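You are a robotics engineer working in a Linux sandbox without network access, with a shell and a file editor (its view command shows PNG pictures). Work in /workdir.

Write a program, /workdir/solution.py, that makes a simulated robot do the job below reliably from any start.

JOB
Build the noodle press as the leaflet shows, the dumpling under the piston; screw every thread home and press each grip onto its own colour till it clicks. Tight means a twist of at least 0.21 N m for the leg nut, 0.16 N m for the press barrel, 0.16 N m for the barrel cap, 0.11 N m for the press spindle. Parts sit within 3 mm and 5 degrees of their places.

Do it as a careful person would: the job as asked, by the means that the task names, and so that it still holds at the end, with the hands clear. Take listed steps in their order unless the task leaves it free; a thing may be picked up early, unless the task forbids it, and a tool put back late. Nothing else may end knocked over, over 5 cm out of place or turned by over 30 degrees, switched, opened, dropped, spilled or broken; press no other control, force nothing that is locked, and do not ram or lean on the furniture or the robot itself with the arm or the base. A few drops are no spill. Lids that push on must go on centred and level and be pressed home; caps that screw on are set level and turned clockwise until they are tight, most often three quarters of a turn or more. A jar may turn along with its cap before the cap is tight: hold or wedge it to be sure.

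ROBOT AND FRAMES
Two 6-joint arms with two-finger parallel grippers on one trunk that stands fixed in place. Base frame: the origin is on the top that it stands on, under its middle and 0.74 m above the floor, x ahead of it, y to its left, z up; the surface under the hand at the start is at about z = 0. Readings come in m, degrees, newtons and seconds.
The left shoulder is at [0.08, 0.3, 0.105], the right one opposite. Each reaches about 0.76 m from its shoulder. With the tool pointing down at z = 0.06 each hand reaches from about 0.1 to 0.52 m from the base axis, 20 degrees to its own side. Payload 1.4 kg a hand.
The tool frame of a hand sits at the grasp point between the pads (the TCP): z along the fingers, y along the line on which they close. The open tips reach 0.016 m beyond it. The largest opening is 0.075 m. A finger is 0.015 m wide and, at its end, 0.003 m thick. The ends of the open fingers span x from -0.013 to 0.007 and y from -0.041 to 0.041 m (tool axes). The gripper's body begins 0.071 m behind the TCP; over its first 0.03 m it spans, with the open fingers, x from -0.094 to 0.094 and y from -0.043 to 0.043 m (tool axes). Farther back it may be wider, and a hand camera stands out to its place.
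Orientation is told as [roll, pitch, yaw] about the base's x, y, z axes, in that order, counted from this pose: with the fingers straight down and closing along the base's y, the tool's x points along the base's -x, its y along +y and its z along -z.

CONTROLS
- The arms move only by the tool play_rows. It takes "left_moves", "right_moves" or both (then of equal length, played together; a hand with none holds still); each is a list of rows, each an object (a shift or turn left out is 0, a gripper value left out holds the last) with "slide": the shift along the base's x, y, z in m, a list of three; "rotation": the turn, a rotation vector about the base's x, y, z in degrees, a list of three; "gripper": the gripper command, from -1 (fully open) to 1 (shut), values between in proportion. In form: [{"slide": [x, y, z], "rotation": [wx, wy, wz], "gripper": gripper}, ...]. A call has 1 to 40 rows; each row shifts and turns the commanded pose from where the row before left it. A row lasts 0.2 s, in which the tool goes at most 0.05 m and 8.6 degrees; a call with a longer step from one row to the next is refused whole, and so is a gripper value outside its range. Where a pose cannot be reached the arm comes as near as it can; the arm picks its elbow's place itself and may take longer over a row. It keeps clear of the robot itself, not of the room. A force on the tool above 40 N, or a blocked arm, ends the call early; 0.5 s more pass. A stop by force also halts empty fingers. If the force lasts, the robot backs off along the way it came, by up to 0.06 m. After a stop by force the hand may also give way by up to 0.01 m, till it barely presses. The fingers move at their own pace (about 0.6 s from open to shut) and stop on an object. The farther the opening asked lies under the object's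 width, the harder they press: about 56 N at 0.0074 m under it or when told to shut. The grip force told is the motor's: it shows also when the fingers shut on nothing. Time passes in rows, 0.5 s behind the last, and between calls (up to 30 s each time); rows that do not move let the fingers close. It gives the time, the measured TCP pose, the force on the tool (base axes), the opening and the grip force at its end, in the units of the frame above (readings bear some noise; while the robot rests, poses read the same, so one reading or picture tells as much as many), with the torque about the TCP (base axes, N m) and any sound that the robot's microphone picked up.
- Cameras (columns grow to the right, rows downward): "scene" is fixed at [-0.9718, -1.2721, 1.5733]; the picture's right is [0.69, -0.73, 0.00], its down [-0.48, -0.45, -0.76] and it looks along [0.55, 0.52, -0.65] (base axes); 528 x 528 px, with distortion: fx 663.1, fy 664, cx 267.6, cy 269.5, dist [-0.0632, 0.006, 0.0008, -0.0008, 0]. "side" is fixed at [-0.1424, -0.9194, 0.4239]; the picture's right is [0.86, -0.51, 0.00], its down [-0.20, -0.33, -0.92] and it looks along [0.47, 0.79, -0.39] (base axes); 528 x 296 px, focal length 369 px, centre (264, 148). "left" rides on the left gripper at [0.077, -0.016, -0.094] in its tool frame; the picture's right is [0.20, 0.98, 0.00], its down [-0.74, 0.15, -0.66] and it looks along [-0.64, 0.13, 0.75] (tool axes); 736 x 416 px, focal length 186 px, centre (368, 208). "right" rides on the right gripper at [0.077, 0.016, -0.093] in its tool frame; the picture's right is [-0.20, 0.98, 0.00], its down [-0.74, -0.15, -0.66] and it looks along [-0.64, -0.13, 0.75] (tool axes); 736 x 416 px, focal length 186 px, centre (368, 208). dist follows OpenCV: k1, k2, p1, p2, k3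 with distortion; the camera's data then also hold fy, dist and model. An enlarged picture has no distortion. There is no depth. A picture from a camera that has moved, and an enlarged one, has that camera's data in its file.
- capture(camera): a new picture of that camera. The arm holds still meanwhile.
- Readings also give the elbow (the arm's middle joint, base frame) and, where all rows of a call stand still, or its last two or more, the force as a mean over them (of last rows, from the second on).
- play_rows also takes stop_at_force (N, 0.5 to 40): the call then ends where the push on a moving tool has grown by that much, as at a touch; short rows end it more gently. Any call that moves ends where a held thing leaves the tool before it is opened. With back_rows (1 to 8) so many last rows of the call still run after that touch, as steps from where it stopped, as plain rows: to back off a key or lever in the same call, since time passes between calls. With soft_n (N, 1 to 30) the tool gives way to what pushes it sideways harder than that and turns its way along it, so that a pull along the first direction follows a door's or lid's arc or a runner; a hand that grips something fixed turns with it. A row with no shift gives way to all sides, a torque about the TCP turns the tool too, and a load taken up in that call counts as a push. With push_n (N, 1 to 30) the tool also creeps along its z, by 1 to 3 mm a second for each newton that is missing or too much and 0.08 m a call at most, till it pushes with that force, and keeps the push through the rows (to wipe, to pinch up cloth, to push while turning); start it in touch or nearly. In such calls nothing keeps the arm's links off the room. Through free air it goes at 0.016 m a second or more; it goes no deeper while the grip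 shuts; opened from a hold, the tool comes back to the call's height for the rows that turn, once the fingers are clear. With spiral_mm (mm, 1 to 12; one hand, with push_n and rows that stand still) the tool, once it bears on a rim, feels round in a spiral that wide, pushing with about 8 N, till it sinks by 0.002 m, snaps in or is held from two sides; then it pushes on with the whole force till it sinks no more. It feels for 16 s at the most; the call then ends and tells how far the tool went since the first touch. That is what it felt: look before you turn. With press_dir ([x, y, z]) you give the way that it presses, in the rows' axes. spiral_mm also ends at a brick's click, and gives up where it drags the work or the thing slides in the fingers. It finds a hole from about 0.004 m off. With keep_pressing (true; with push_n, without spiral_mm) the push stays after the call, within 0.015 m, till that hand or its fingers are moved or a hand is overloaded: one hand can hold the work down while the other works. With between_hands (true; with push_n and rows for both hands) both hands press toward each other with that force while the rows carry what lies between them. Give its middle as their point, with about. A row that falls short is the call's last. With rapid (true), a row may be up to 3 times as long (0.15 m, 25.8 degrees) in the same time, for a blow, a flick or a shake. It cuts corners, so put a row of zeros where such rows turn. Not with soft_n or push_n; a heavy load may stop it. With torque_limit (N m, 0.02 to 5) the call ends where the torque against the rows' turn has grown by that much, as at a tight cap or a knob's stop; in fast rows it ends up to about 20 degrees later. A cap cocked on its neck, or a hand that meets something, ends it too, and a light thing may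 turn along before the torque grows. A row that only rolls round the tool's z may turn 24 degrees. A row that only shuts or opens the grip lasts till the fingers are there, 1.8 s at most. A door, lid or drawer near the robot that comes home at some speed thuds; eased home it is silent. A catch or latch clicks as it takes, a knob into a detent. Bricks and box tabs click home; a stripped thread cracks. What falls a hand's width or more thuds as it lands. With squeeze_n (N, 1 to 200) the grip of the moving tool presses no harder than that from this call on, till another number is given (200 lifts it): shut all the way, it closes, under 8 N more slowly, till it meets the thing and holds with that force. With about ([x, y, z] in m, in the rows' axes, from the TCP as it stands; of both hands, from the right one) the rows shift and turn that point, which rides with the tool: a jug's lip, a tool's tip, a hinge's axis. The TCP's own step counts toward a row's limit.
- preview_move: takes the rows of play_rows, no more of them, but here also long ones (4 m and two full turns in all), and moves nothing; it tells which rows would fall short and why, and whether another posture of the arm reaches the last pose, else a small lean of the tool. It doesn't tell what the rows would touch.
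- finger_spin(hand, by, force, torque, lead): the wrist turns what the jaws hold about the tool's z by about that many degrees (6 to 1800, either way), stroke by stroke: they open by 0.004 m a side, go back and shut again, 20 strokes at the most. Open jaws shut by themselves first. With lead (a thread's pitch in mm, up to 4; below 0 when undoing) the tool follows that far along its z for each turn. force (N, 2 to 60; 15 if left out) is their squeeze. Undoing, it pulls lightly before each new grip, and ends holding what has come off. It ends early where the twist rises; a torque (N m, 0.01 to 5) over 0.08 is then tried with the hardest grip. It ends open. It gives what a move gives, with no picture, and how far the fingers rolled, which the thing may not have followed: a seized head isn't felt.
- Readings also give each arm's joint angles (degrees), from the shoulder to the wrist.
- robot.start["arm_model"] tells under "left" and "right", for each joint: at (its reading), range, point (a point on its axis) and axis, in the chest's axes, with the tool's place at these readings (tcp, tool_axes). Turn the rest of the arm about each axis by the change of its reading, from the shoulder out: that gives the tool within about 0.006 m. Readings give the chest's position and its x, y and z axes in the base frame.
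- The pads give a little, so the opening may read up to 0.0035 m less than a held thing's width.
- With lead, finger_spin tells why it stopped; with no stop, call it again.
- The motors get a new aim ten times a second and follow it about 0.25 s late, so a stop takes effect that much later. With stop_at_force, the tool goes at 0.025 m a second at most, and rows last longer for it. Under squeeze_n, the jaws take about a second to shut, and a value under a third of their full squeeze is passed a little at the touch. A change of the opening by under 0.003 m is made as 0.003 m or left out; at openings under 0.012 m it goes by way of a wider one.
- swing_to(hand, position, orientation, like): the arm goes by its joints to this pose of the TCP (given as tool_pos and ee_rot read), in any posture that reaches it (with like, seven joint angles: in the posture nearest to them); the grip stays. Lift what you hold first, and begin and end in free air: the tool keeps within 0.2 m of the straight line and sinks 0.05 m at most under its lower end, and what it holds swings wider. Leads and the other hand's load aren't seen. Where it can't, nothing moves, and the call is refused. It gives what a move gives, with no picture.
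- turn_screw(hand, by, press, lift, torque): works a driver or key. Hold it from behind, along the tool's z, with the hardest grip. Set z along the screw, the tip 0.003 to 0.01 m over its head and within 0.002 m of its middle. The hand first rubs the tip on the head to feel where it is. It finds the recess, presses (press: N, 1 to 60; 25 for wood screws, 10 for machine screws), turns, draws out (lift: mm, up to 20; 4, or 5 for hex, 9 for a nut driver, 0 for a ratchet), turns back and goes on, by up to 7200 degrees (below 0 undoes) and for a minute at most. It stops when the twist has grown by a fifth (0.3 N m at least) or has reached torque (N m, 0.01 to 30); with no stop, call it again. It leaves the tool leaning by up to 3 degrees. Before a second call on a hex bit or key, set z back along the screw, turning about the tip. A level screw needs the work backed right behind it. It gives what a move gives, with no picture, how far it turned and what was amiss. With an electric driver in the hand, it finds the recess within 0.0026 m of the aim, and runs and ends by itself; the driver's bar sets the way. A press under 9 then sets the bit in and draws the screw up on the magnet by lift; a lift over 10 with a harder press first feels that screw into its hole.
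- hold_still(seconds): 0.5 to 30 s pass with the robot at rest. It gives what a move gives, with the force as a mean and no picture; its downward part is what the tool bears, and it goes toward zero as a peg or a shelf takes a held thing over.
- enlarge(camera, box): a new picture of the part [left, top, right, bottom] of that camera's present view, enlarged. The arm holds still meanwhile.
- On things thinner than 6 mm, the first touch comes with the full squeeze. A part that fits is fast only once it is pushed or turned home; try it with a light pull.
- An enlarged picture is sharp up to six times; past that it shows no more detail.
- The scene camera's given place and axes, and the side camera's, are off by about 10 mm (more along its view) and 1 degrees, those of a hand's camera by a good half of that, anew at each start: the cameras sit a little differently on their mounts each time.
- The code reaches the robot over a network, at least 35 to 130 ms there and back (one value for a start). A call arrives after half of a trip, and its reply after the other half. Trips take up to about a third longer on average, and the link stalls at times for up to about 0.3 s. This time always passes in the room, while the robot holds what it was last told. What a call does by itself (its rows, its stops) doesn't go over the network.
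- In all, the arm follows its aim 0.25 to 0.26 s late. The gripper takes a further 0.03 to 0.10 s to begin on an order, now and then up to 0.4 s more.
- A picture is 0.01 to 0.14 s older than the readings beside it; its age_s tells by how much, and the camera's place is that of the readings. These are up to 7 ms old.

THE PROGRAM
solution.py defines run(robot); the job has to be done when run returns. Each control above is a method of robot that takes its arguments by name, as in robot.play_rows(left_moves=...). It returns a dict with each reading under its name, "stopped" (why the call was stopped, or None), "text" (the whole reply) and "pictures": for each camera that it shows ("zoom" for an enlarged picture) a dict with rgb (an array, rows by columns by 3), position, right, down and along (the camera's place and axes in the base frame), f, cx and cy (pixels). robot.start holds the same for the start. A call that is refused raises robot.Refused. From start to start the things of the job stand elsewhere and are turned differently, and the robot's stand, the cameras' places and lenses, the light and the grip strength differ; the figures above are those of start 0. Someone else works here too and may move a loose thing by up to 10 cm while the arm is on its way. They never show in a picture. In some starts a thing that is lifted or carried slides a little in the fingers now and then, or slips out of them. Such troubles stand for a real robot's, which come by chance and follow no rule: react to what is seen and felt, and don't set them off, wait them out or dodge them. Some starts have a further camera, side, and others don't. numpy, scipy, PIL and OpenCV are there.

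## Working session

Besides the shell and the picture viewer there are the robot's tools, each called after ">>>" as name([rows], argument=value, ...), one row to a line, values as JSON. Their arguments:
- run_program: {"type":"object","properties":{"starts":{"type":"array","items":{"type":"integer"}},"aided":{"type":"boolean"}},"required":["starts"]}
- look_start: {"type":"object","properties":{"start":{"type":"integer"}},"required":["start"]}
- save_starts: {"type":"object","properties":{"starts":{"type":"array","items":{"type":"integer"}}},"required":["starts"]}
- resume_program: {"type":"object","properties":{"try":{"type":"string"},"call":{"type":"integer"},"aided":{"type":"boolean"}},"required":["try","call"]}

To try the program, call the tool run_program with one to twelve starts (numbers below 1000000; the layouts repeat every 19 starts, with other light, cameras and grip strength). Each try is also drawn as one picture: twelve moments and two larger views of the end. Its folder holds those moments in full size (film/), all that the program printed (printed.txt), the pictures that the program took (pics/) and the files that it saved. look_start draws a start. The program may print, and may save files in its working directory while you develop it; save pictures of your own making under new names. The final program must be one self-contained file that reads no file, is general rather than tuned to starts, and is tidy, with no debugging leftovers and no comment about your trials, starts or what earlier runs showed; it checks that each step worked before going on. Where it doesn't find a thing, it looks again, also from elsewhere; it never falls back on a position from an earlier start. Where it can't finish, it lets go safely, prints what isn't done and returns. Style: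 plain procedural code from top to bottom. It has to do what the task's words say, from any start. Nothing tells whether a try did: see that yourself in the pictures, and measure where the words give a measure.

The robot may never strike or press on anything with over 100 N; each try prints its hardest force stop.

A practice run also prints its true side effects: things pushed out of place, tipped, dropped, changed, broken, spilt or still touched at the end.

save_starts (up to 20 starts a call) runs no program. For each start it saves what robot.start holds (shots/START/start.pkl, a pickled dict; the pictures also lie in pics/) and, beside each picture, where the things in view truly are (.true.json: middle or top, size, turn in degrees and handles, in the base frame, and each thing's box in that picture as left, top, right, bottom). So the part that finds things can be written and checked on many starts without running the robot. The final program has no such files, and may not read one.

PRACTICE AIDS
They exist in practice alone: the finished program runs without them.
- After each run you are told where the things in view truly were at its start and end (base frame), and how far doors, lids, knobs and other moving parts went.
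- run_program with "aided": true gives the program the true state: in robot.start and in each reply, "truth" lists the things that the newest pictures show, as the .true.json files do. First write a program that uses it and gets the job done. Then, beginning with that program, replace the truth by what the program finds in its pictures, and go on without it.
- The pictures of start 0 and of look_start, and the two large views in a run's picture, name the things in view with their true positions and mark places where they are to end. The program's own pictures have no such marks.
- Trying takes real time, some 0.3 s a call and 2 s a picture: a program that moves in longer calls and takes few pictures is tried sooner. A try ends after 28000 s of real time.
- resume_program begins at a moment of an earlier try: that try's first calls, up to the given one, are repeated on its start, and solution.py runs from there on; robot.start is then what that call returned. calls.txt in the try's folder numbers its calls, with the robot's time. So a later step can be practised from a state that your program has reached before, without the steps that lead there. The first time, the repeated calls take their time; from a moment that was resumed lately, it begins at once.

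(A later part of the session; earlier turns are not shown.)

```bash
cd /workdir && cat src/p6_finding.py
```

```text
# ---------------------------------------------------------------- looking and finding

LOOSE_PARTS = ("rack", "plate", "dish", "barrel", "cap", "die", "piston", "dumpling",
               "nut 1", "nut 2", "nut 3", "red grip", "green grip")
TIPS = {  # by how many degrees a part is tipped as it usually rests on the table, and as it may after a fall
    "dish": (0, 180), "leg": (90, 0), "plate": (0, 180), "nut": (0, 90, 180), "die": (0, 90, 180), "barrel": (0, 98, 180),
    "dumpling": (0, 90), "piston": (0, 90, 129), "cap": (0, 90, 138, 180), "spindle": (90,),
    "red grip": (90, 0, 180), "green grip": (90, 0, 180)}
FIRST_LOOKS = ((38, 0.24, 0.21, 14, 0), (0, 0.24, 0.21, 14, 0), (60, 0.19, 0.17, 6, 15), (20, 0.33, 0.2, 16, 50))
WIDE = {"f": 186, "centre": np.array([367.5, 207.5]), "size": np.array([736, 416])}
BOTH_WAYS = np.vstack([np.eye(3), -np.eye(3)])
LEAFLET_PLACES = np.stack(np.meshgrid(np.arange(0.42, 0.66, 0.008), np.arange(-0.5, 0.5, 0.008), 0), axis=-1).reshape(-1, 3)


def photograph(side):
    shot = order("capture", camera=side)["pictures"][side]
    if "table" not in arms[side]:
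        arms[side]["table"] = table_colour(side, shot)
    return prepare(side, shot)


def close_up(side, points, margin=1.25):
    """An enlarged picture that holds these world points; None where they are out of view."""
    seen = apply(inverse(where(side + " camera")), points)
    pixels = np.clip(pixels_of(WIDE, seen[seen[:, 2] > 0.02]), -40, WIDE["size"] + 40)
    if not inside(WIDE, pixels).any():
        return None
    low, high = pixels.min(axis=0), pixels.max(axis=0)
    half = WIDE["size"] / 2 * np.clip(margin * ((high - low) / WIDE["size"]).max(), 1 / 6, 0.9)
    centre = np.clip((low + high) / 2, half, WIDE["size"] - half)
    box = [int(value) for value in np.r_[centre - half, centre + half]]
    return prepare(side, order("enlarge", camera=side, box=box)["pictures"]["zoom"])


def corners_of(name):
    return apply(where(name), parts[name]["corners"])


def ground_under(side, f, centre, pixels, height=0.0):
    """Where the rays through these pixels meet a level plane; far away for those that don't."""
    camera = where(side + " camera")
    rays = np.concatenate([(pixels - centre) / f, np.ones(pixels.shape[:-1] + (1,))], axis=-1) @ camera[:3, :3].T
    return camera[:3, 3] + rays * (camera[2, 3] - height) / np.maximum(-rays[..., 2:], 0.05)


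def in_work_area(points):
    return (points[..., 0] > -0.1) & (points[..., 0] < 0.68) & (np.abs(points[..., 1]) < 0.8)


def coarse_pixels(rgb):
    rows, columns = np.mgrid[2:rgb.shape[0]:4, 2:rgb.shape[1]:4]
    return np.dstack([columns, rows])


def table_colour(side, shot):
    pixels = coarse_pixels(shot["rgb"]).reshape(-1, 2)
    ground = ground_under(side, shot["f"], np.array([shot["cx"], shot["cy"]]), pixels)
    colours = hues(shot["rgb"])[pixels[:, 1], pixels[:, 0]]
    colours = colours[(ground[:, 0] > 0.1) & (ground[:, 0] < 0.45) & (np.abs(ground[:, 1]) < 0.45)]
    return np.median(colours[colours[:, 2] > np.percentile(colours[:, 2], 90) - 0.6], axis=0)


def open_view(picture, skip=()):
    """The pixels that show neither the robot nor a known part."""
    side, pixels = picture["side"], coarse_pixels(picture["rgb"])
    ground = ground_under(side, picture["f"], picture["centre"], pixels.reshape(-1, 2), -0.002)
    eye = where(side + " camera")[:3, 3]
    covered = hidden_by_robot(side, eye, ground) | hidden_by_parts(eye, ground, skip)
    covered = cv2.resize(covered.reshape(pixels.shape[:2]).astype(np.uint8), picture["size"], interpolation=cv2.INTER_NEAREST)
    return cv2.dilate(covered, np.ones((5, 5))) == 0


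def silhouette(model, frame, picture):
    mask = np.zeros(picture["size"][::-1], np.uint8)
    seen = inverse(where(picture["side"] + " camera")) @ frame
    for hull in model["hulls"]:
        pixels = np.clip(pixels_of(picture, apply(seen, hull)), -4000, 4000)
        cv2.fillConvexPoly(mask, cv2.convexHull((pixels * 4).astype(np.int32)), 1, shift=2)
    return mask


def on_table(name, turned_so):
    """The pose in which a part that is turned so touches the table, with its middle over the origin."""
    model = SHAPES[kind_of(name)]
    frame = turned_so @ pose(-model["middle"])
    return raised(-apply(frame, model["corners"])[:, 2].min()) @ frame


def resting_poses(name, fallen):
    """The ways in which a part can lie on the table, each with the angle by which it is tipped."""
    repeats, poses = SHAPES[kind_of(name)]["repeats"], []
    for tip in TIPS.get(kind_of(name), (0,))[:None if fallen else 1]:
        period = 360 if tip % 180 else 360 / repeats if repeats else 1
        poses += [(tip, spin(2, yaw * DEG) @ on_table(name, spin(0, tip * DEG))) for yaw in np.arange(0, period, 15)]
    return poses


def match_blob(name, picture, blob, view, fallen):
    """How well the part's outline can cover a blob of pixels, and the pose at which it does."""
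    model, side = SHAPES[kind_of(name)], picture["side"]
    moments = cv2.moments(blob, True)
    middle = np.array([moments["m10"], moments["m01"]]) / moments["m00"]
    best = (0.0, None, 0)
    for tip, frame in resting_poses(name, fallen):
        height = apply(frame, model["middle"])[2]
        ground = ground_under(side, picture["f"], picture["centre"], middle, height)
        frame, overlap = pose(ground - height * UP) @ frame, 0.0
        for _ in range(3):
            drawn = silhouette(model, frame, picture) & view
            own = cv2.moments(drawn, True)
            if not 0.4 < own["m00"] / moments["m00"] < 3:
                break
            shared = cv2.countNonZero(drawn & blob)
            overlap = shared / (own["m00"] + moments["m00"] - shared)
            best = max(best, (overlap, frame, tip), key=lambda one: one[0])
            own_middle = np.array([own["m10"], own["m01"]]) / own["m00"]
            frame = pose(ground - ground_under(side, picture["f"], picture["centre"], own_middle, height)) @ frame
    return best


def blobs_of(picture, colour, view):
    mask = picture["masks"]["warm" if colour == "red" else colour].astype(np.uint8) & view
    mask = cv2.morphologyEx(cv2.morphologyEx(mask, cv2.MORPH_CLOSE, np.ones((3, 3))), cv2.MORPH_OPEN, np.ones((3, 3)))
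    for contour in cv2.findContours(mask, cv2.RETR_EXTERNAL, cv2.CHAIN_APPROX_SIMPLE)[0]:
        ground = ground_under(picture["side"], picture["f"], picture["centre"], contour[:, 0].mean(axis=0), 0.015)
        near = length(ground - where(picture["side"] + " camera")[:3, 3]) < 0.6
        if cv2.contourArea(contour) > 25 and near and in_work_area(ground) and ("leaflet" in parts or ground[0] < 0.44):
            blob = cv2.drawContours(np.zeros_like(mask), [contour], 0, 1, -1) & view
            if picture["masks"][colour][blob > 0].mean() > 0.4:
                yield blob


def try_part(name, frame, picture, unevenness=0):
    """Fits a part that is not yet known, starting at a guessed pose, and leaves the belief as it was."""
    before = belief["cover"].copy()
    add_part(name, frame, FIXED)
    sideways = 3 + 40 * parts[name]["radius"] + deviations_of(name, picture["side"] + " camera")[:3].max() / MM
    uneven = np.maximum(unevenness, (1.5, 5) if name == "dumpling" else (0.05, 0.05))
    loosen(name, spread(sideways, *uneven, 7))
    result = best_fit(name, picture, 2)
    middle = apply(frame @ nudge(result["change"]) if result else frame, parts[name]["middle"])
    if name != "base" and hidden_by_parts(where(picture["side"] + " camera")[:3, 3], middle[None], [name])[0]:
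        result = None
    result = result and result | {"name": name, "frame": frame, "loosened": belief["cover"]}
    del parts[name]
    belief["cover"] = before
    return result


def adopt(results):
    """Takes in the best of the tried parts if it matches well enough."""
    best = max(filter(None, results), key=lambda result: result["match"], default=None)
    if not best or best["match"] < 0.55 or best["extent"] < 250:
        return False
    add_part(best["name"], best["frame"], FIXED)
    belief["cover"] = best["loosened"]
    absorb(*best["update"])
    return True


def spot_parts(picture, wanted, fallen=False):
    """Looks for these parts by colour and outline, and takes in those that a close-up bears out."""
    side = picture["side"]
    for colour in ("dark", "brown", "red", "brass", "green", "pale"):
        missing = [name for name in wanted if name not in parts and SHAPES[kind_of(name)]["colour"] == colour]
        view = open_view(picture).astype(np.uint8) if missing else None
        for blob in blobs_of(picture, colour, view) if missing else ():
            names = {kind_of(name): name for name in missing[::-1] if name not in parts}.values()
            guesses = [(name, *match_blob(name, picture, blob, view, fallen)) for name in names]
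            guesses = [guess for guess in guesses if guess[1] > 0.45]
            if not guesses:
                continue
            name, _, frame, _ = max(guesses, key=lambda guess: guess[1])
            zoomed = close_up(side, apply(frame, SHAPES[kind_of(name)]["corners"]), 1.5) or picture
            results = []
            for name, _, frame, tip in guesses:
                middle = pose(apply(frame, SHAPES[kind_of(name)]["middle"]))
                for yaw in (0, np.pi) if tip % 180 or name == "rack" else (0,):
                    results.append(try_part(name, middle @ spin(2, yaw) @ inverse(middle) @ frame, zoomed, 6 * fallen))
            adopt(results)


def vote_for_leaflet(picture):
    """The leaflet stands where a sheet of its size is full of lines and has bare surroundings."""
    across, up = np.meshgrid(np.linspace(-0.235, 0.235, 17), np.linspace(-0.07, 1.07, 11))
    on_sheet = ((np.abs(across) < 0.21) & (up > 0) & (up < 1)).ravel()
    sheet = np.dstack([np.where(up > 0, 0.157, 0.3) * up, across, 0.266 * np.maximum(up, 0)]).reshape(-1, 3)
    seen = apply(inverse(where(picture["side"] + " camera")), LEAFLET_PLACES[:, None] + sheet)
    pixels = pixels_of(picture, seen)
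    spots = spots_of(picture, pixels)
    busy = picture["distances"].min(axis=0)[spots] < 0.011 * picture["f"] / seen[..., 2]
    shown = inside(picture, pixels) & open_view(picture)[spots]
    rig["votes"] = rig.get("votes", 0) + (shown * np.where(on_sheet, busy - 0.5, 0.4 - 1.2 * busy)).sum(axis=1)


def place_leaflet():
    if "leaflet" not in parts and np.max(rig.get("votes", 0)) > 100:
        add_part("leaflet", pose(LEAFLET_PLACES[np.argmax(rig["votes"])]), spread(6, 1, 0.5, 1))


def fill_rack(picture):
    """Finds the legs and the spindle in the rack, whichever way round the rack and the spindle's bar stand."""
    if "rack" not in parts or "spindle" in parts or rig.get("rack filled"):
        return
    zoomed = close_up(picture["side"], np.vstack([corners_of("rack"), corners_of("rack") + 0.08 * UP]), 1.1) or picture
    rack = belief["value"]["rack"]
    guesses = [(way, way @ pose([0, RACK_SLOTS[3] * MM, 6 * MM]) @ bar)
               for way in rack @ spin(2, np.array([0, np.pi])) for bar in spin(2, np.array([0, np.pi]))]
    scores = [pin_colours(zoomed, spindle) for _, spindle in guesses]
    if max(scores) > 1.0:
        way, spindle = guesses[np.argmax(scores)]
        believe("rack", way, spread(2, 0.05, 0.05, 1))
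        add_part("spindle", inverse(way) @ spindle, spread(1, 0.2, 1, 2), "rack")
        for number, y in enumerate(RACK_SLOTS[:3], 1):
            add_part(f"leg {number}", pose([0, y * MM, 6 * MM]), spread(1, 0.2, 0.3, 2), "rack")
        rig["rack filled"] = True
        track_all(zoomed, ["rack"])


def pin_colours(picture, spindle):
    """From 0 to 2: how much red and green shows where a spindle at this pose has its red and its green pin."""
    total = 0.0
    for colour, x in PIN_X.items():
        seen = apply(inverse(where(picture["side"] + " camera")) @ spindle, np.array([(x, 0, z) for z in range(62, 78)]) * MM)
        pixels = pixels_of(picture, seen)
        off = cv2.distanceTransform((~picture["masks"][colour]).astype(np.uint8), cv2.DIST_L2, 3)[spots_of(picture, pixels)]
        total += np.mean(inside(picture, pixels) & (off < 4 * MM * picture["f"] / seen[:, 2]))
    return total


def note_mat(picture):
    """Keeps the green places on the table in mind, so as to set nothing down on the mat."""
    pixels = coarse_pixels(picture["rgb"])[picture["masks"]["green"][2::4, 2::4] & open_view(picture)[2::4, 2::4]]
    ground = ground_under(picture["side"], picture["f"], picture["centre"], pixels)
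    near = length(ground - where(picture["side"] + " camera")[:3, 3]) < 0.55
    rig["mat"] = np.unique(np.vstack([rig["mat"], ground[near].round(2)]), axis=0)


def look_round(side, wanted, fallen=False):
    """One wide picture: corrects the belief and looks for what is missing."""
    picture = photograph(side)
    for name, match in track_all(picture).items():
        if match is not None and belief["parent"][name] is None and name not in ("base", "rack", "leaflet"):
            rig["misses"][name] = rig["misses"].get(name, 0) + 1 if match < 0.3 else 0
            if rig["misses"][name] > 1:
                rig["misses"][name] = 0
                lose(name)
    if "leaflet" not in parts:
        vote_for_leaflet(picture)
        place_leaflet()
    spot_parts(picture, wanted, fallen)
    fill_rack(picture)
    note_mat(picture)
    return picture


def posture(side, swing, reach, height, tilt, roll):
    """Joint readings for a tool swung inward, reaching out, tilted outward and rolled inward by so much."""
    inward = -DEG if side == "left" else DEG
    tool = pose(ROOT[side] * [1, 1, 0]) @ spin(2, swing * inward) @ pose([reach, 0, height])
    return joints_for(side, tool @ spin(1, -tilt * DEG) @ spin(2, roll * inward) @ DOWNWARD)


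def park(side):
    """Swings an arm out of the other's way."""
    home = posture(side, -60, 0.22, 0.24, 22, 0)
    return length(arms[side]["joints"] - home) < 6 * DEG or travel(side, home)


def viewpoints(side, target, distances, elevations=(35, 85)):
    """Joint readings, with room around the arm, at which its camera sees the target clear of its fingers."""
    def some(low, high):
        return chance.uniform(low, high, 5000)

    eyes = pose(target) @ spin(2, some(-np.pi, np.pi)) @ spin(1, (90 - some(*elevations)) * DEG) @ raised(some(*distances))
    cameras = eyes @ DOWNWARD @ spin(2, some(-np.pi, np.pi)) @ spin(0, -some(14, 28) * DEG) @ spin(1, some(-20, 20) * DEG)
    joints = joints_for(side, cameras @ inverse(belief["value"][side + " camera"]))
    joints = joints[joint_room(joints) > 4 * DEG][:300]
    return joints[room_at(side, joints) > TRAVEL_ROOM + 0.007]


def glimpse_base(side):
    """Takes the base for the dark blob that fits it best, as a rough first guess."""
    picture = photograph(side)
    view = open_view(picture, rig["done"]).astype(np.uint8)
    guesses = [match_blob("base", picture, blob, view, False)[:2] for blob in blobs_of(picture, "dark", view)
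               if blob.sum() > 1500]
    overlap, frame = max(guesses, key=lambda guess: guess[0], default=(0, None))
    return frame if overlap > 0.6 else None


def find_base():
    """Looks about until it has the base in a close view, and tells which arm saw it."""
    for view in FIRST_LOOKS:
        for side in SIDES:
            park(OTHER[side])
            rough = glimpse_base(side) if travel(side, posture(side, *view)) else None
            if rough is None:
                continue
            side = "left" if rough[1, 3] > 0 else "right"
            park(OTHER[side])
            choices = viewpoints(side, rough[:3, 3], (0.24, 0.32), (50, 85))
            if not len(choices) or not travel(side, choices[np.argmin(length(choices[:, 4:]))]):
                continue
            rough = glimpse_base(side)
            if rough is not None:
                picture = close_up(side, apply(rough, SHAPES["base"]["corners"]), 1.3)
                rough = pose(rough[:3, 3]) @ spin(2, heading(rig["last seen"].get("base", rough)))
                if adopt([try_part("base", rough @ spin(2, yaw * DEG), picture) for yaw in range(-54, 60, 12)]):
                    return side
    raise Trouble("the base was not found")


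def calibrate(side):
    """Learns an arm's errors by looking at the base from postures that differ as much as they can."""
    park(OTHER[side])
    choices = np.vstack([viewpoints(side, middle_of("base"), (0.2, 0.42), (30, 85)) for _ in range(2)])
    choices = choices[(np.abs(choices[:, 4]) < 45 * DEG) & (np.abs(choices[:, 5]) < 95 * DEG)]
    seen = []
    for number in range(8):
        if not len(choices):
            break
        if number:
            apart = length(choices[:, None] - np.array(seen)).min(axis=1)
            index = np.argmin(np.abs(apart - 0.3 * number))
        else:
            index = np.argmin(length(choices - arms[side]["joints"]) if "table" in arms[side] else length(choices[:, 4:]))
        seen.append(choices[index])
        if travel(side, choices[index]):
            wide = photograph(side)
            zoomed = close_up(side, corners_of("base"), 1.2) or wide
            for picture in (wide, zoomed):
                if number == 0:
                    doubt_arm(side)
                    doubt("base", spread(40, 0, 0, 4) * (not arms[OTHER[side]].get("calibrated")))
                track("base", picture)
            vote_for_leaflet(wide)
    arms[side]["calibrated"] = True


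def well_seen(side, joints, cells):
    """Which places on the table the camera sees near, steeply and clear of the fingers at these joint readings."""
    cameras = true_chain(side, joints)[..., 6, :, :] @ belief["value"][side + " camera"]
    seen = apply(inverse(cameras), cells)
    pixels = pixels_of(WIDE, seen)
    clear = inside(WIDE, pixels, 25) & (pixels[..., 1] < 165 + 0.5 * np.maximum(np.abs(pixels[..., 0] - 368) - 110, 0))
    return clear * np.clip((cameras[..., 2:3, 3] / length(seen) - 0.45) / 0.25, 0, 1)


def explore(wanted, centre, reach, views, fallen=False):
    """Looks over the table, first within that reach of the centre, till all the wanted parts are found."""
    cells = np.stack(np.meshgrid(np.arange(-0.04, 0.66, 0.04), np.arange(-0.76, 0.78, 0.04), 0), axis=-1).reshape(-1, 3)
    worth = 1 / (1 + (length(cells - centre) / reach) ** 6)
    if "leaflet" in parts:
        worth *= distance_to(parts["leaflet"], apply(inverse(where("leaflet")), cells + 0.01 * UP)) > 0
    side = "left" if centre[1] > 0 else "right"
    for _ in range(views):
        if all(name in parts for name in wanted):
            return True
        crowd = (length(cells[:, None] - cells) < 0.12) @ worth * chance.uniform(0.7, 1, len(cells))
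        target = cells[np.argmax(crowd * worth * np.where((cells[:, 1] > 0) == (side == "left"), 2, 1))]
        if abs(target[1]) > 0.06 or chance.random() < 0.3:
            side = "left" if target[1] > 0 else "right"
        park(OTHER[side])
        choices = viewpoints(side, target, (0.2, 0.4), (40, 88))
        if len(choices):
            gains = well_seen(side, choices, cells) @ worth / (1 + 0.3 * length(choices - arms[side]["joints"]))
            if travel(side, choices[np.argmax(gains)]):
                look_round(side, [name for name in wanted if fallen or name in LOOSE_PARTS], fallen)
                eye = where(side + " camera")[:3, 3]
                worth *= 1 - 0.8 * well_seen(side, arms[side]["joints"], cells) * ~hidden_by_parts(eye, cells)
        worth[length(cells - target) < 0.06] *= 0.5
    return all(name in parts for name in wanted)


def ledges(centre):
    """The places round the centre, on and close beside the known things, where a fallen part may have come to lie."""
    steps = np.arange(-0.16, 0.16, 0.004)
    points = np.stack(np.meshgrid(steps, steps, np.arange(0, 0.12, 0.002)), axis=-1) + centre * [1, 1, 0]
    room = np.full(points.shape[:3], 9.0)
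    for name, model in parts.items():
        near = length(points - middle_of(name)) < model["radius"] + 0.03
        room[near] = np.minimum(room[near], distance_to(model, apply(inverse(where(name)), points[near])))
    solid_here = room < 1.3 * MM
    solid_here[..., 0] = room[..., :8].min(axis=-1) < 0.03
    covered = np.any([solid_here[..., above:above - 9] for above in range(1, 9)], axis=0)
    return points[:, :, :-9][solid_here[..., :-9] & ~covered]


def strange_edges(picture):
    """The picture without the edges that the robot and the known parts account for."""
    known = (~open_view(picture, parts)).astype(np.uint8)
    for name in [name for name in parts if parts[name]["edges"]]:
        samples, seen = visible_edges(name, picture)[0], inverse(where(picture["side"] + " camera")) @ where(name)
        ends = [pixels_of(picture, apply(seen, samples[:, :3] + share * samples[:, 3:])) for share in (-0.5, 0.5)]
        cv2.polylines(known, list(np.stack(ends, axis=1).round().astype(np.int32)), False, 1, 5)
    return picture | {"distances": edge_maps(picture["edges"] & (known == 0), picture["angle"])}


def likely_rests(name, picture, spots):
    """The poses at these spots in which the part would account for most of the picture's strange edges."""
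    model, camera, strange = SHAPES[kind_of(name)], where(picture["side"] + " camera"), strange_edges(picture)
    off_colour, guesses = colour_distances(picture, model["colour"]), []
    for _, rest in resting_poses(name, True):
        seen = inverse(camera) @ pose(spots.mean(axis=0)) @ rest
        samples = outline(model, inverse(seen)[:3, 3])[0]
        samples = samples[~behind_part(model, inverse(seen)[:3, 3], samples[:, :3])]
        samples = samples[::1 + len(samples) // 80]
        _, normals, spacing, scale, _ = project_edges(picture, seen, samples)
        pixels = pixels_of(picture, apply(inverse(camera), apply(rest, samples[:, :3]) + spots[:, None]))
        misses = edge_distances(strange, pixels, normals, off_colour) / scale / (1.2 * MM + 0.02 * model["radius"])
        scores = 1 / (1 + misses**2) @ spacing / spacing.sum()
        guesses.append((scores.max(), pose(spots[scores.argmax()]) @ rest))
    return sorted(guesses, key=lambda guess: -guess[0])[:4]


def comb(name, centre, views):
    """Looks for a fallen part by its edges alone, on and between the known things; tells whether it was found."""
    spots, side = ledges(centre), "left" if centre[1] > 0 else "right"
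    tiles = np.unique((spots / 0.08).round(), axis=0, return_inverse=True)[1].ravel()
    tiles = [spots[tiles == number] for number in np.unique(tiles)]
    tiles.sort(key=lambda tile: length(tile.mean(axis=0) - centre))
    park(OTHER[side])
    for view in range(views if tiles else 0):
        choices = viewpoints(side, spots.mean(axis=0), (0.18, 0.3), (35, 60) if view % 2 else (60, 88))
        if not len(choices) or not travel(side, choices[np.argmax(well_seen(side, choices, spots[::40]).sum(axis=1))]):
            continue
        look_round(side, [name], True)
        for tile in tiles:
            if name not in parts and well_seen(side, arms[side]["joints"], tile).mean() > 0.2:
                picture = close_up(side, np.vstack([tile + way * SHAPES[kind_of(name)]["radius"] for way in BOTH_WAYS]), 1)
                guesses = likely_rests(name, picture, tile)
                adopt([try_part(name, frame, picture, 9) for score, frame in guesses if score > 0.45])
        if name in parts:
            return True
    return False


def wake(robot):
    """Takes the first readings and lifts both hands above everything that stands on the table."""
    rig.update({"robot": robot, "floor": 0.1, "unrest": 0.0, "done": [], "mat": np.zeros((0, 3)),
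                "misses": {}, "last seen": {}, "taken from": {}, "base astray": False})
    for side in SIDES:
        doubt_arm(side)
    note_reading(robot.start)
    add_part("pole", pose(-ROOT["left"]), FIXED, "left root")
    for number, side in enumerate(SIDES, 1):
        add_part(f"mount {number}", raised(-ROOT[side][2]), FIXED, side + " root")
    for side in SIDES:
        start_afresh(side)
        swing = arms[side]["joints"][0] / DEG * (-1 if side == "left" else 1)
        play(side, joint_line(arms[side]["joints"], posture(side, swing, 0.3, 0.2, 15, 0))[1:])


def take_stock():
    """Calibrates both arms and finds every part."""
    side = find_base()
    calibrate(side)
    calibrate(OTHER[side])
    place_leaflet()
    explore(LOOSE_PARTS + ("spindle",), middle_of("base") + [0.05, 0, 0], 0.45, 40)
    rig["floor"] = 0.0
```

```bash
cd /workdir && cat dev/traced.py dev/full.py dev/exp_grip.py dev/dims.py && cat dev/harness.py
```

```text
from harness import *
import builtins
def near_truth(name):
    if name not in parts: return []
    return [(t[0][:2],t[1],t[2],t[3][0]) for t in truth_of(kind_of(name).split()[0] if 'grip' in name else kind_of(name)) if length(t[0]-middle_of(name))<.035][:1]
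def wrap(fn,before=None,after=None):
    f=getattr(eng,fn)
    def g(*a,**k):
        x=before(*a,**k) if before else None
        r=f(*a,**k)
        if after: after(r,x,*a,**k)
        return r
    setattr(eng,fn,g)
def now(): return '[%d t%.0f]'%(H['n'],H['last']['t'])
def F(side): r=H['last']; return 'F%s T%.2f g%.1f'%(np.round(r[side+'_wrist_force']).astype(int),r[side+'_ft_torque'][2],r[side+'_finger_gap']/MM)
def rel(name,holder,seat): return mmdeg(miss_of(name,where(holder)@seat)).round(1)[:5] if name in parts else None
wrap('take',lambda name,plan: print(now(),'take',name,plan['side'],'cost %.2f placing %.2f tilt %.0f'%(plan['cost'],plan['placing'],lean(plan['grasp']@DOWNWARD)/DEG),where(name)[:3,3].round(3)))
wrap('set_down',lambda side,name,frames: print(now(),'set down',name))
wrap('look_at_fit',lambda side,name,holder,seat: rel(name,holder,seat),lambda r,x,side,name,holder,seat: print('  ',now(),'fit',x,rel(name,holder,seat),F(side),near_truth(name)))
wrap('enter',None,lambda r,x,side,name,holder,seat: print('  ',now(),'entered' if r else 'NOT ENTERED',rel(name,holder,seat),F(side)))
wrap('wind',None,lambda r,x,side,name,angle,pace,*a,**o: print('  ',now(),'wind %.0f/%.0f tilt %.0f z%.1f'%(r[0]/DEG,angle/DEG,lean(where(side)@DOWNWARD)/DEG,where(name)[2,3]/MM),F(side),near_truth(name)))
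wrap('height_in_thread',None,lambda r,x,side,name,holder,seat: print('  ',now(),'height %.1f'%(r/MM)))
wrap('find',lambda name,*a: print(now(),'find',name),lambda r,x,name,*a: print(now(),'found',name,where(name)[:3,3].round(3),'lean %.0f'%(lean(where(name))/DEG),near_truth(name)))
def _done(r,x,name,holder,height):
    print(now(),'DONE' if r else 'FAILED',name,near_truth(name)); checkpoint(name)
wrap('install',None,_done)
def do(*names):
    for step in STEPS:
        if step[0] in names: assert eng.install(*step)
wrap('lower',None,lambda r,x,side,name,frame: print('  ',now(),'lowered',mmdeg(miss_of(name,frame)).round(1)[:5],F(side),near_truth(name)))
def _stock(r,x):
    compare(H['truth']) if H['truth'] else None; checkpoint('stock')
wrap('take_stock',None,_stock)
_fl=eng.fit_loosely
def _loose(name,picture,dev,*a):
    r=_fl(name,picture,dev,*a)
    if r and abs(dev[0]-.0025)<1e-6: print('  ',now(),'way round',name,'%.2f'%r['match'])
    return r
eng.fit_loosely=_loose
_tk=eng.track
def _track(name,picture):
    v=belief['value'][name]; r=_tk(name,picture)
    if belief['parent'][name] in SIDES:
        d=twist_of(inverse(v)@belief['value'][name])
        if length(d[3:5])>5*DEG or length(d[:3])>4*MM: print('  ',now(),'SLID',name,'%.2f'%r,mmdeg(d).round(1))
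    return r
eng.track=_track
def whole(robot):
    H['last']=robot.start; H['truth']=robot.start.get('truth',[]); H['show']=1
    eng.run(robot)

wrap('look_from_elsewhere',None,lambda r,x,side,name: print('  ',now(),'looked from elsewhere',name,'%.2f'%r,near_truth(name)))

_lr=eng.likely_rests
def _likely(name,picture,spots):
    g=_lr(name,picture,spots)
    st=state(); st['belief']=belief|{'cover':belief['cover'].astype(np.float32)}; st['comb']=(name,spots,H['truth'])
    pickle.dump((st,{'rgb':cv2.imencode('.jpg',picture['rgb'],[cv2.IMWRITE_JPEG_QUALITY,97])[1],'f':picture['f'],'cx':picture['centre'][0]+.5,'cy':picture['centre'][1]+.5},picture['side']),open('c%04d.pkl'%H['n'],'wb'))
    if g[0][0]>.45: print('  ',now(),'comb',['%.2f'%a for a,b in g],g[0][1][:3,3].round(3))
    return g
eng.likely_rests=_likely
def all_truth(name): return [(t[0][:2],t[2],t[3][0]) for t in truth_of(kind_of(name).split()[0] if 'grip' in name else kind_of(name))]
wrap('comb',lambda name,*a: print('  ',now(),'combing; truth',all_truth(name)))
def stress(names,seed=0,sigma=.05):
    rng=np.random.default_rng(seed); left=set(names); _hover=eng.hover
    def hover(side,name,goals,rise,sweep=0.):
        if name in left and rise!=.02:
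            left.discard(name); way=reachable_goals(side,name,goals,rise,sweep)[0]
            for _ in range(20):
                if travel(side,joints_for(side,pose([*rng.normal(size=2)*sigma,rise+rng.uniform(.0,.03)])@tool_for(name,goals[way]))): break
            print(now(),'DROP',name,'at',where(name)[:3,3].round(3),'base',where('base')[:2,3].round(3))
            lose(name); set_gap(side,arms[side]['gap']+.01); raise Trouble('dropped')
        return _hover(side,name,goals,rise,sweep)
    eng.hover=hover

def yaws(): return [t['yaw'] for w in ('press spindle','barrel cap','press barrel','press base') for t in H['truth'] if t['name']==w]
wrap('tighten',lambda side,name,*a: print('  ',now(),'tighten',name,yaws()),lambda r,x,side,name,*a: print('  ',now(),'tightened',r,'twist %.2f'%twist_on(side,name),F(side),yaws()))
wrap('plan_pinch',None,lambda r,x,name: print('  ',now(),'pinch',name,r[0],yaws(),near_truth(name)))
wrap('wind',None,lambda r,x,side,name,angle,*a,**o: print('  ',now(),'nip %.1f twist %.2f'%(r[0]/DEG,twist_on(side,name)),F(side),yaws()) if name=='spindle' and abs(angle)<4*DEG else 0)
import sys; sys.path.insert(0,'/workdir/dev')
from traced import *
import contextlib
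def run(robot):
    with open('trace.txt','w',buffering=1) as f, contextlib.redirect_stdout(f):
        guard(whole)(robot)
    L=open('trace.txt').read().split('\n')
    keep=[l[:130] for l in L if l and not l.startswith((' ','==','[')) or 'FAILED' in l or 'SLID' in l]
    print('\n'.join(keep[-25:]))
import sys; sys.path.insert(0,'/workdir/dev')
from traced import *
import contextlib
def work(robot):
    eng.ATTEMPTS=4
    whole(robot)
    if 'red grip' in rig['done'] and 'green grip' in rig['done']:
        _t=eng.tighten
        def loosen_it(side,name,*a):
            set_gap(side,0,squeeze_n=200); eng.wind(side,name,-18*DEG,.3); print('LOOSENED',yaws(),F(side))
        eng.tighten=loosen_it; eng.press_home('red grip'); eng.tighten=_t
        eng.press_home('green grip'); print('AFTER',yaws()); eng.press_home('red grip'); print('AFTER',yaws()); leave()
def run(robot):
    with open('trace.txt','w',buffering=1) as f, contextlib.redirect_stdout(f): guard(work)(robot)
from harness import *
import copy, glob
from scipy.optimize import least_squares
def refit(name,make,p0,paths,free=None,loosen=(2,2,1.5,1.5),show=True,widths=(6,4,3,2,1.5,1.2)):
    """joint fit of shape parameters and per-picture poses"""
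    data=[]
    for path in paths:
        pic=snapshot(path)
        if name not in parts: continue
        cam=pic['side']+' camera'
        data.append(dict(pic=pic,T=inverse(where(cam))@where(name),path=path,x=np.zeros(6)))
    p=np.array(p0,float); sd=spread(*loosen)
    for w in widths:
        n=len(p); A=[];b=[]
        for k,d in enumerate(data):
            pic=snapshot(d['path']); cam=pic['side']+' camera'; T=d['T']@nudge(d['x'])
            belief['value'][name]=inverse(where(belief['parent'][name]))@where(cam)@T
            parts[name]=make(*p); eye=inverse(T)[:3,3]
            s0,num=outline(parts[name],eye); vis,_=visible_edges(name,pic)
            keep=(np.abs(s0[:,None,:3]-vis[None,:,:3]).sum(2)<1e-9).any(1) if len(vis) else np.zeros(len(s0),bool)
            if keep.sum()<10: continue
            px,nr,sp,sc,mv=project_edges(pic,T,s0[keep]); near=max(1,.17*MM*sc.mean())
            off,st=nearest_edges(pic,px,nr,w*near)
            J=np.zeros((keep.sum(),n+6*len(data))); J[:,n+6*k:n+6*k+6]=mv
            for i in range(n):
                q=p.copy(); q[i]+=.002; s1,_=outline(make(*q),eye)
                if len(s1)==len(s0): J[:,i]=((project_edges(pic,T,s1[keep])[0]-px)*nr).sum(1)/.002
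            wt=np.sqrt(np.minimum(sp,6)/6*np.minimum(st/.05,1))/(1+(off/(.6*w*near))**2)/near
            A.append(J*wt[:,None]); b.append(off*wt)
            P=np.zeros((6,J.shape[1])); P[:,n+6*k:n+6*k+6]=np.diag(1/sd); A.append(P); b.append(-d['x']/sd)
            d['good']=np.mean((st>pic['faint'])&(abs(off)<1.2*near)); d['im']=overlay(pic,[name])
        P=np.zeros((n,n+6*len(data))); P[:,:n]=np.diag([1/2 if free is None or i in free else 1e3 for i in range(n)]); A.append(P); b.append(P[:,:n]@(np.array(p0)-p))
        x=np.linalg.lstsq(np.vstack(A),np.concatenate(b),rcond=None)[0]; p+=x[:n]
        for k,d in enumerate(data): d['x']+=x[n+6*k:n+6*k+6]
    print(name,p.round(2),'good',np.round([d.get('good',0) for d in data],2))
    if show: sheet([d['im'] for d in data if 'im' in d][:9],3,size=(552,312))
    return p
def snaps(run,*calls):
    all_=sorted(glob.glob(f'/workdir/runs/{run}*/s0*.pkl')+glob.glob(f'/workdir/runs/{run}*/s1*.pkl'))
    return [a for a in all_ if not calls or int(a[-8:-4]) in calls]
import sys, time, pickle, traceback, os
from dbg import *
import eng
H={'n':0,'log':[],'truth':{},'t0':time.time(),'verbose':False,'last':None}
_order=eng.order
def order(control,**kw):
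    t=time.time()
    H['n']+=1
    try: r=_order(control,**kw)
    except Trouble: print('   [%d] TROUBLE in order'%H['n']); raise
    H['wait']=H.get('wait',0)+time.time()-t
    if r.get('truth'): H['truth']=r['truth']
    d={k:v for k,v in r.items() if k not in('pictures',)}
    d['pictures']={c:{a:b for a,b in p.items() if a!='rgb'} for c,p in r.get('pictures',{}).items()}
    H['log'].append((H['n'],control,kw,d))
    if 'left_tool_pos' in r: H['last']=r
    extra=[l for l in r.get('text','').split('\n') if l and not l.startswith(('left_','right_','chest','t:','left joints','right joints','truth','stops so far','hardest press'))] if control not in('capture','enlarge','preview_move') else []
    if extra: print('   [%d] %s'%(H['n'],' | '.join(extra)[:200]))
    return r
eng.order=order
def state(): return dict(belief=belief,parts=list(parts),arms=arms,rig={k:v for k,v in rig.items() if k!='robot'},n=H['n'])
def checkpoint(label):
    pickle.dump(state(),open('ck_%d.pkl'%H['n'],'wb'))
    print('== [%d] %s  sim %.0f real %.0f (waiting %.0f)'%(H['n'],label,H['last']['t'] if H['last'] else 0,time.time()-H['t0'],H.get('wait',0)))
def restore(run,n,robot=None):
    import glob
    s=pickle.load(open(glob.glob(f'/workdir/runs/{run}*/ck_{n}.pkl')[0],'rb'))
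    belief.update(s['belief']); parts.clear(); parts.update({k:SHAPES[kind_of(k)] for k in s['parts']})
    for k in SIDES: arms[k].clear(); arms[k].update(s['arms'][k])
    rig.update(s['rig']); rig['robot']=robot; H['n']=s['n']
    rig.setdefault('last seen',{}); rig.setdefault('taken from',{}); rig.setdefault('base astray',False); rig.setdefault('unrest',0); rig.setdefault('done',[]); rig.setdefault('mat',np.zeros((0,3)))
    if robot is not None and 'told' not in arms['left']: note_reading(robot.start); [start_afresh(s) for s in SIDES]
    if robot is not None: note_reading(robot.start); H['last']=robot.start; H['truth']=robot.start.get('truth',[])
    if 'mount 1' not in parts:
        add_part("pole", pose(-ROOT["left"]), FIXED, "left root")
        for number, side in enumerate(SIDES, 1): add_part(f"mount {number}", raised(-ROOT[side][2]), FIXED, side + " root")
def dump(): pickle.dump(H['log'],open('log.pkl','wb'))
def gauge(tr):
    """world <- truth transform from matched parts"""
    A=[];B=[]
    for n in('base','dish','plate','barrel','cap','spindle','die','piston'):
        if n in parts and n in tr: A.append(tr[n][:2,3]); B.append(where(n)[:2,3])
    A=np.array(A);B=np.array(B)
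    k=length(A-B-(A-B)[0])<.04; A=A[k];B=B[k]
    a=A-A.mean(0);b=B-B.mean(0); ang=np.arctan2((a[:,0]*b[:,1]-a[:,1]*b[:,0]).sum(),(a*b).sum()+1e-9)
    return pose([*B.mean(0),0])@spin(2,ang)@pose([*-A.mean(0),0])
def compare(truth):
    tr=truth_poses(truth); G=gauge(tr); print('  gauge',mmdeg(twist_of(G))[[0,1,5]],end=' '); errs=[]
    for n,T in tr.items():
        c=[m for m in parts if kind_of(m)==kind_of(n)]; T=G@T
        if not c: continue
        ax=SHAPES[kind_of(n)]['middle']*[0,0,1]; mid=apply(T,ax); m=min(c,key=lambda m:length(apply(where(m),ax)-mid)); d=(apply(where(m),ax)-mid)/MM
        if length(d)>4: print('OFF',n,d.round(0),end='; ')
        else: errs.append(length(d))
    print('median %.1f'%np.median(errs),'missing:',[n for n in LOOSE_PARTS+('leaflet','spindle') if n not in parts])
def guard(work):
    def run(robot):
        try: work(robot)
        except Exception: traceback.print_exc(file=sys.stdout)
        finally: checkpoint('end'); dump()
    return run
def save(pic,name,**kw): cv2.imwrite(name+'.png',overlay(pic,**kw)[:,:,::-1])
PICS=[]
_track_all=eng.track_all
def track_all(picture,first=()):
    r=_track_all(picture,first)
    if H.get('show'):
        open('matches.txt','a').write('[%d] '%H['n']+' '.join('%s %.2f'%(k,v) for k,v in r.items() if v is not None)+'\n')
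        st=state(); st['belief']=belief|{'cover':belief['cover'].astype(np.float32)}
        pickle.dump((st,{'rgb':cv2.imencode('.jpg',picture['rgb'],[cv2.IMWRITE_JPEG_QUALITY,97])[1],'f':picture['f'],'cx':picture['centre'][0]+.5,'cy':picture['centre'][1]+.5},picture['side']),open('s%04d.pkl'%H['n'],'wb'))
    return r
eng.track_all=track_all
def tell(label,side,name=None,frame=None):
    r=H['last']
    print('[%d] t%.0f %s'%(H['n'],r['t'],label),'F',np.round(r.get(side+'_mean force',r[side+'_wrist_force']),1),'T',np.round(r[side+'_ft_torque'],2),'gap %.1f/%.0fN'%(r[side+'_finger_gap']/MM,r[side+'_finger_force']),'' if name is None else mmdeg(miss_of(name,frame)).round(1))
def truth_of(word):
    return [(t['centre'],t['yaw'],t['tilt'],t['foot_top_z']) for t in H['truth'] if word in t['name']]

def snapshot(path):
    s,shot,side=pickle.load(open(path,'rb'))
    if shot['rgb'].ndim<3: shot['rgb']=cv2.imdecode(shot['rgb'],1); s['belief']['cover']=s['belief']['cover'].astype(float)+1e-11*np.eye(len(s['belief']['cover']))
    belief.update(s['belief']); parts.clear(); parts.update({k:SHAPES[kind_of(k)] for k in s['parts']})
    for k in SIDES: arms[k].clear(); arms[k].update(s['arms'][k])
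    rig.update(s['rig']); return prepare(side,shot)
```

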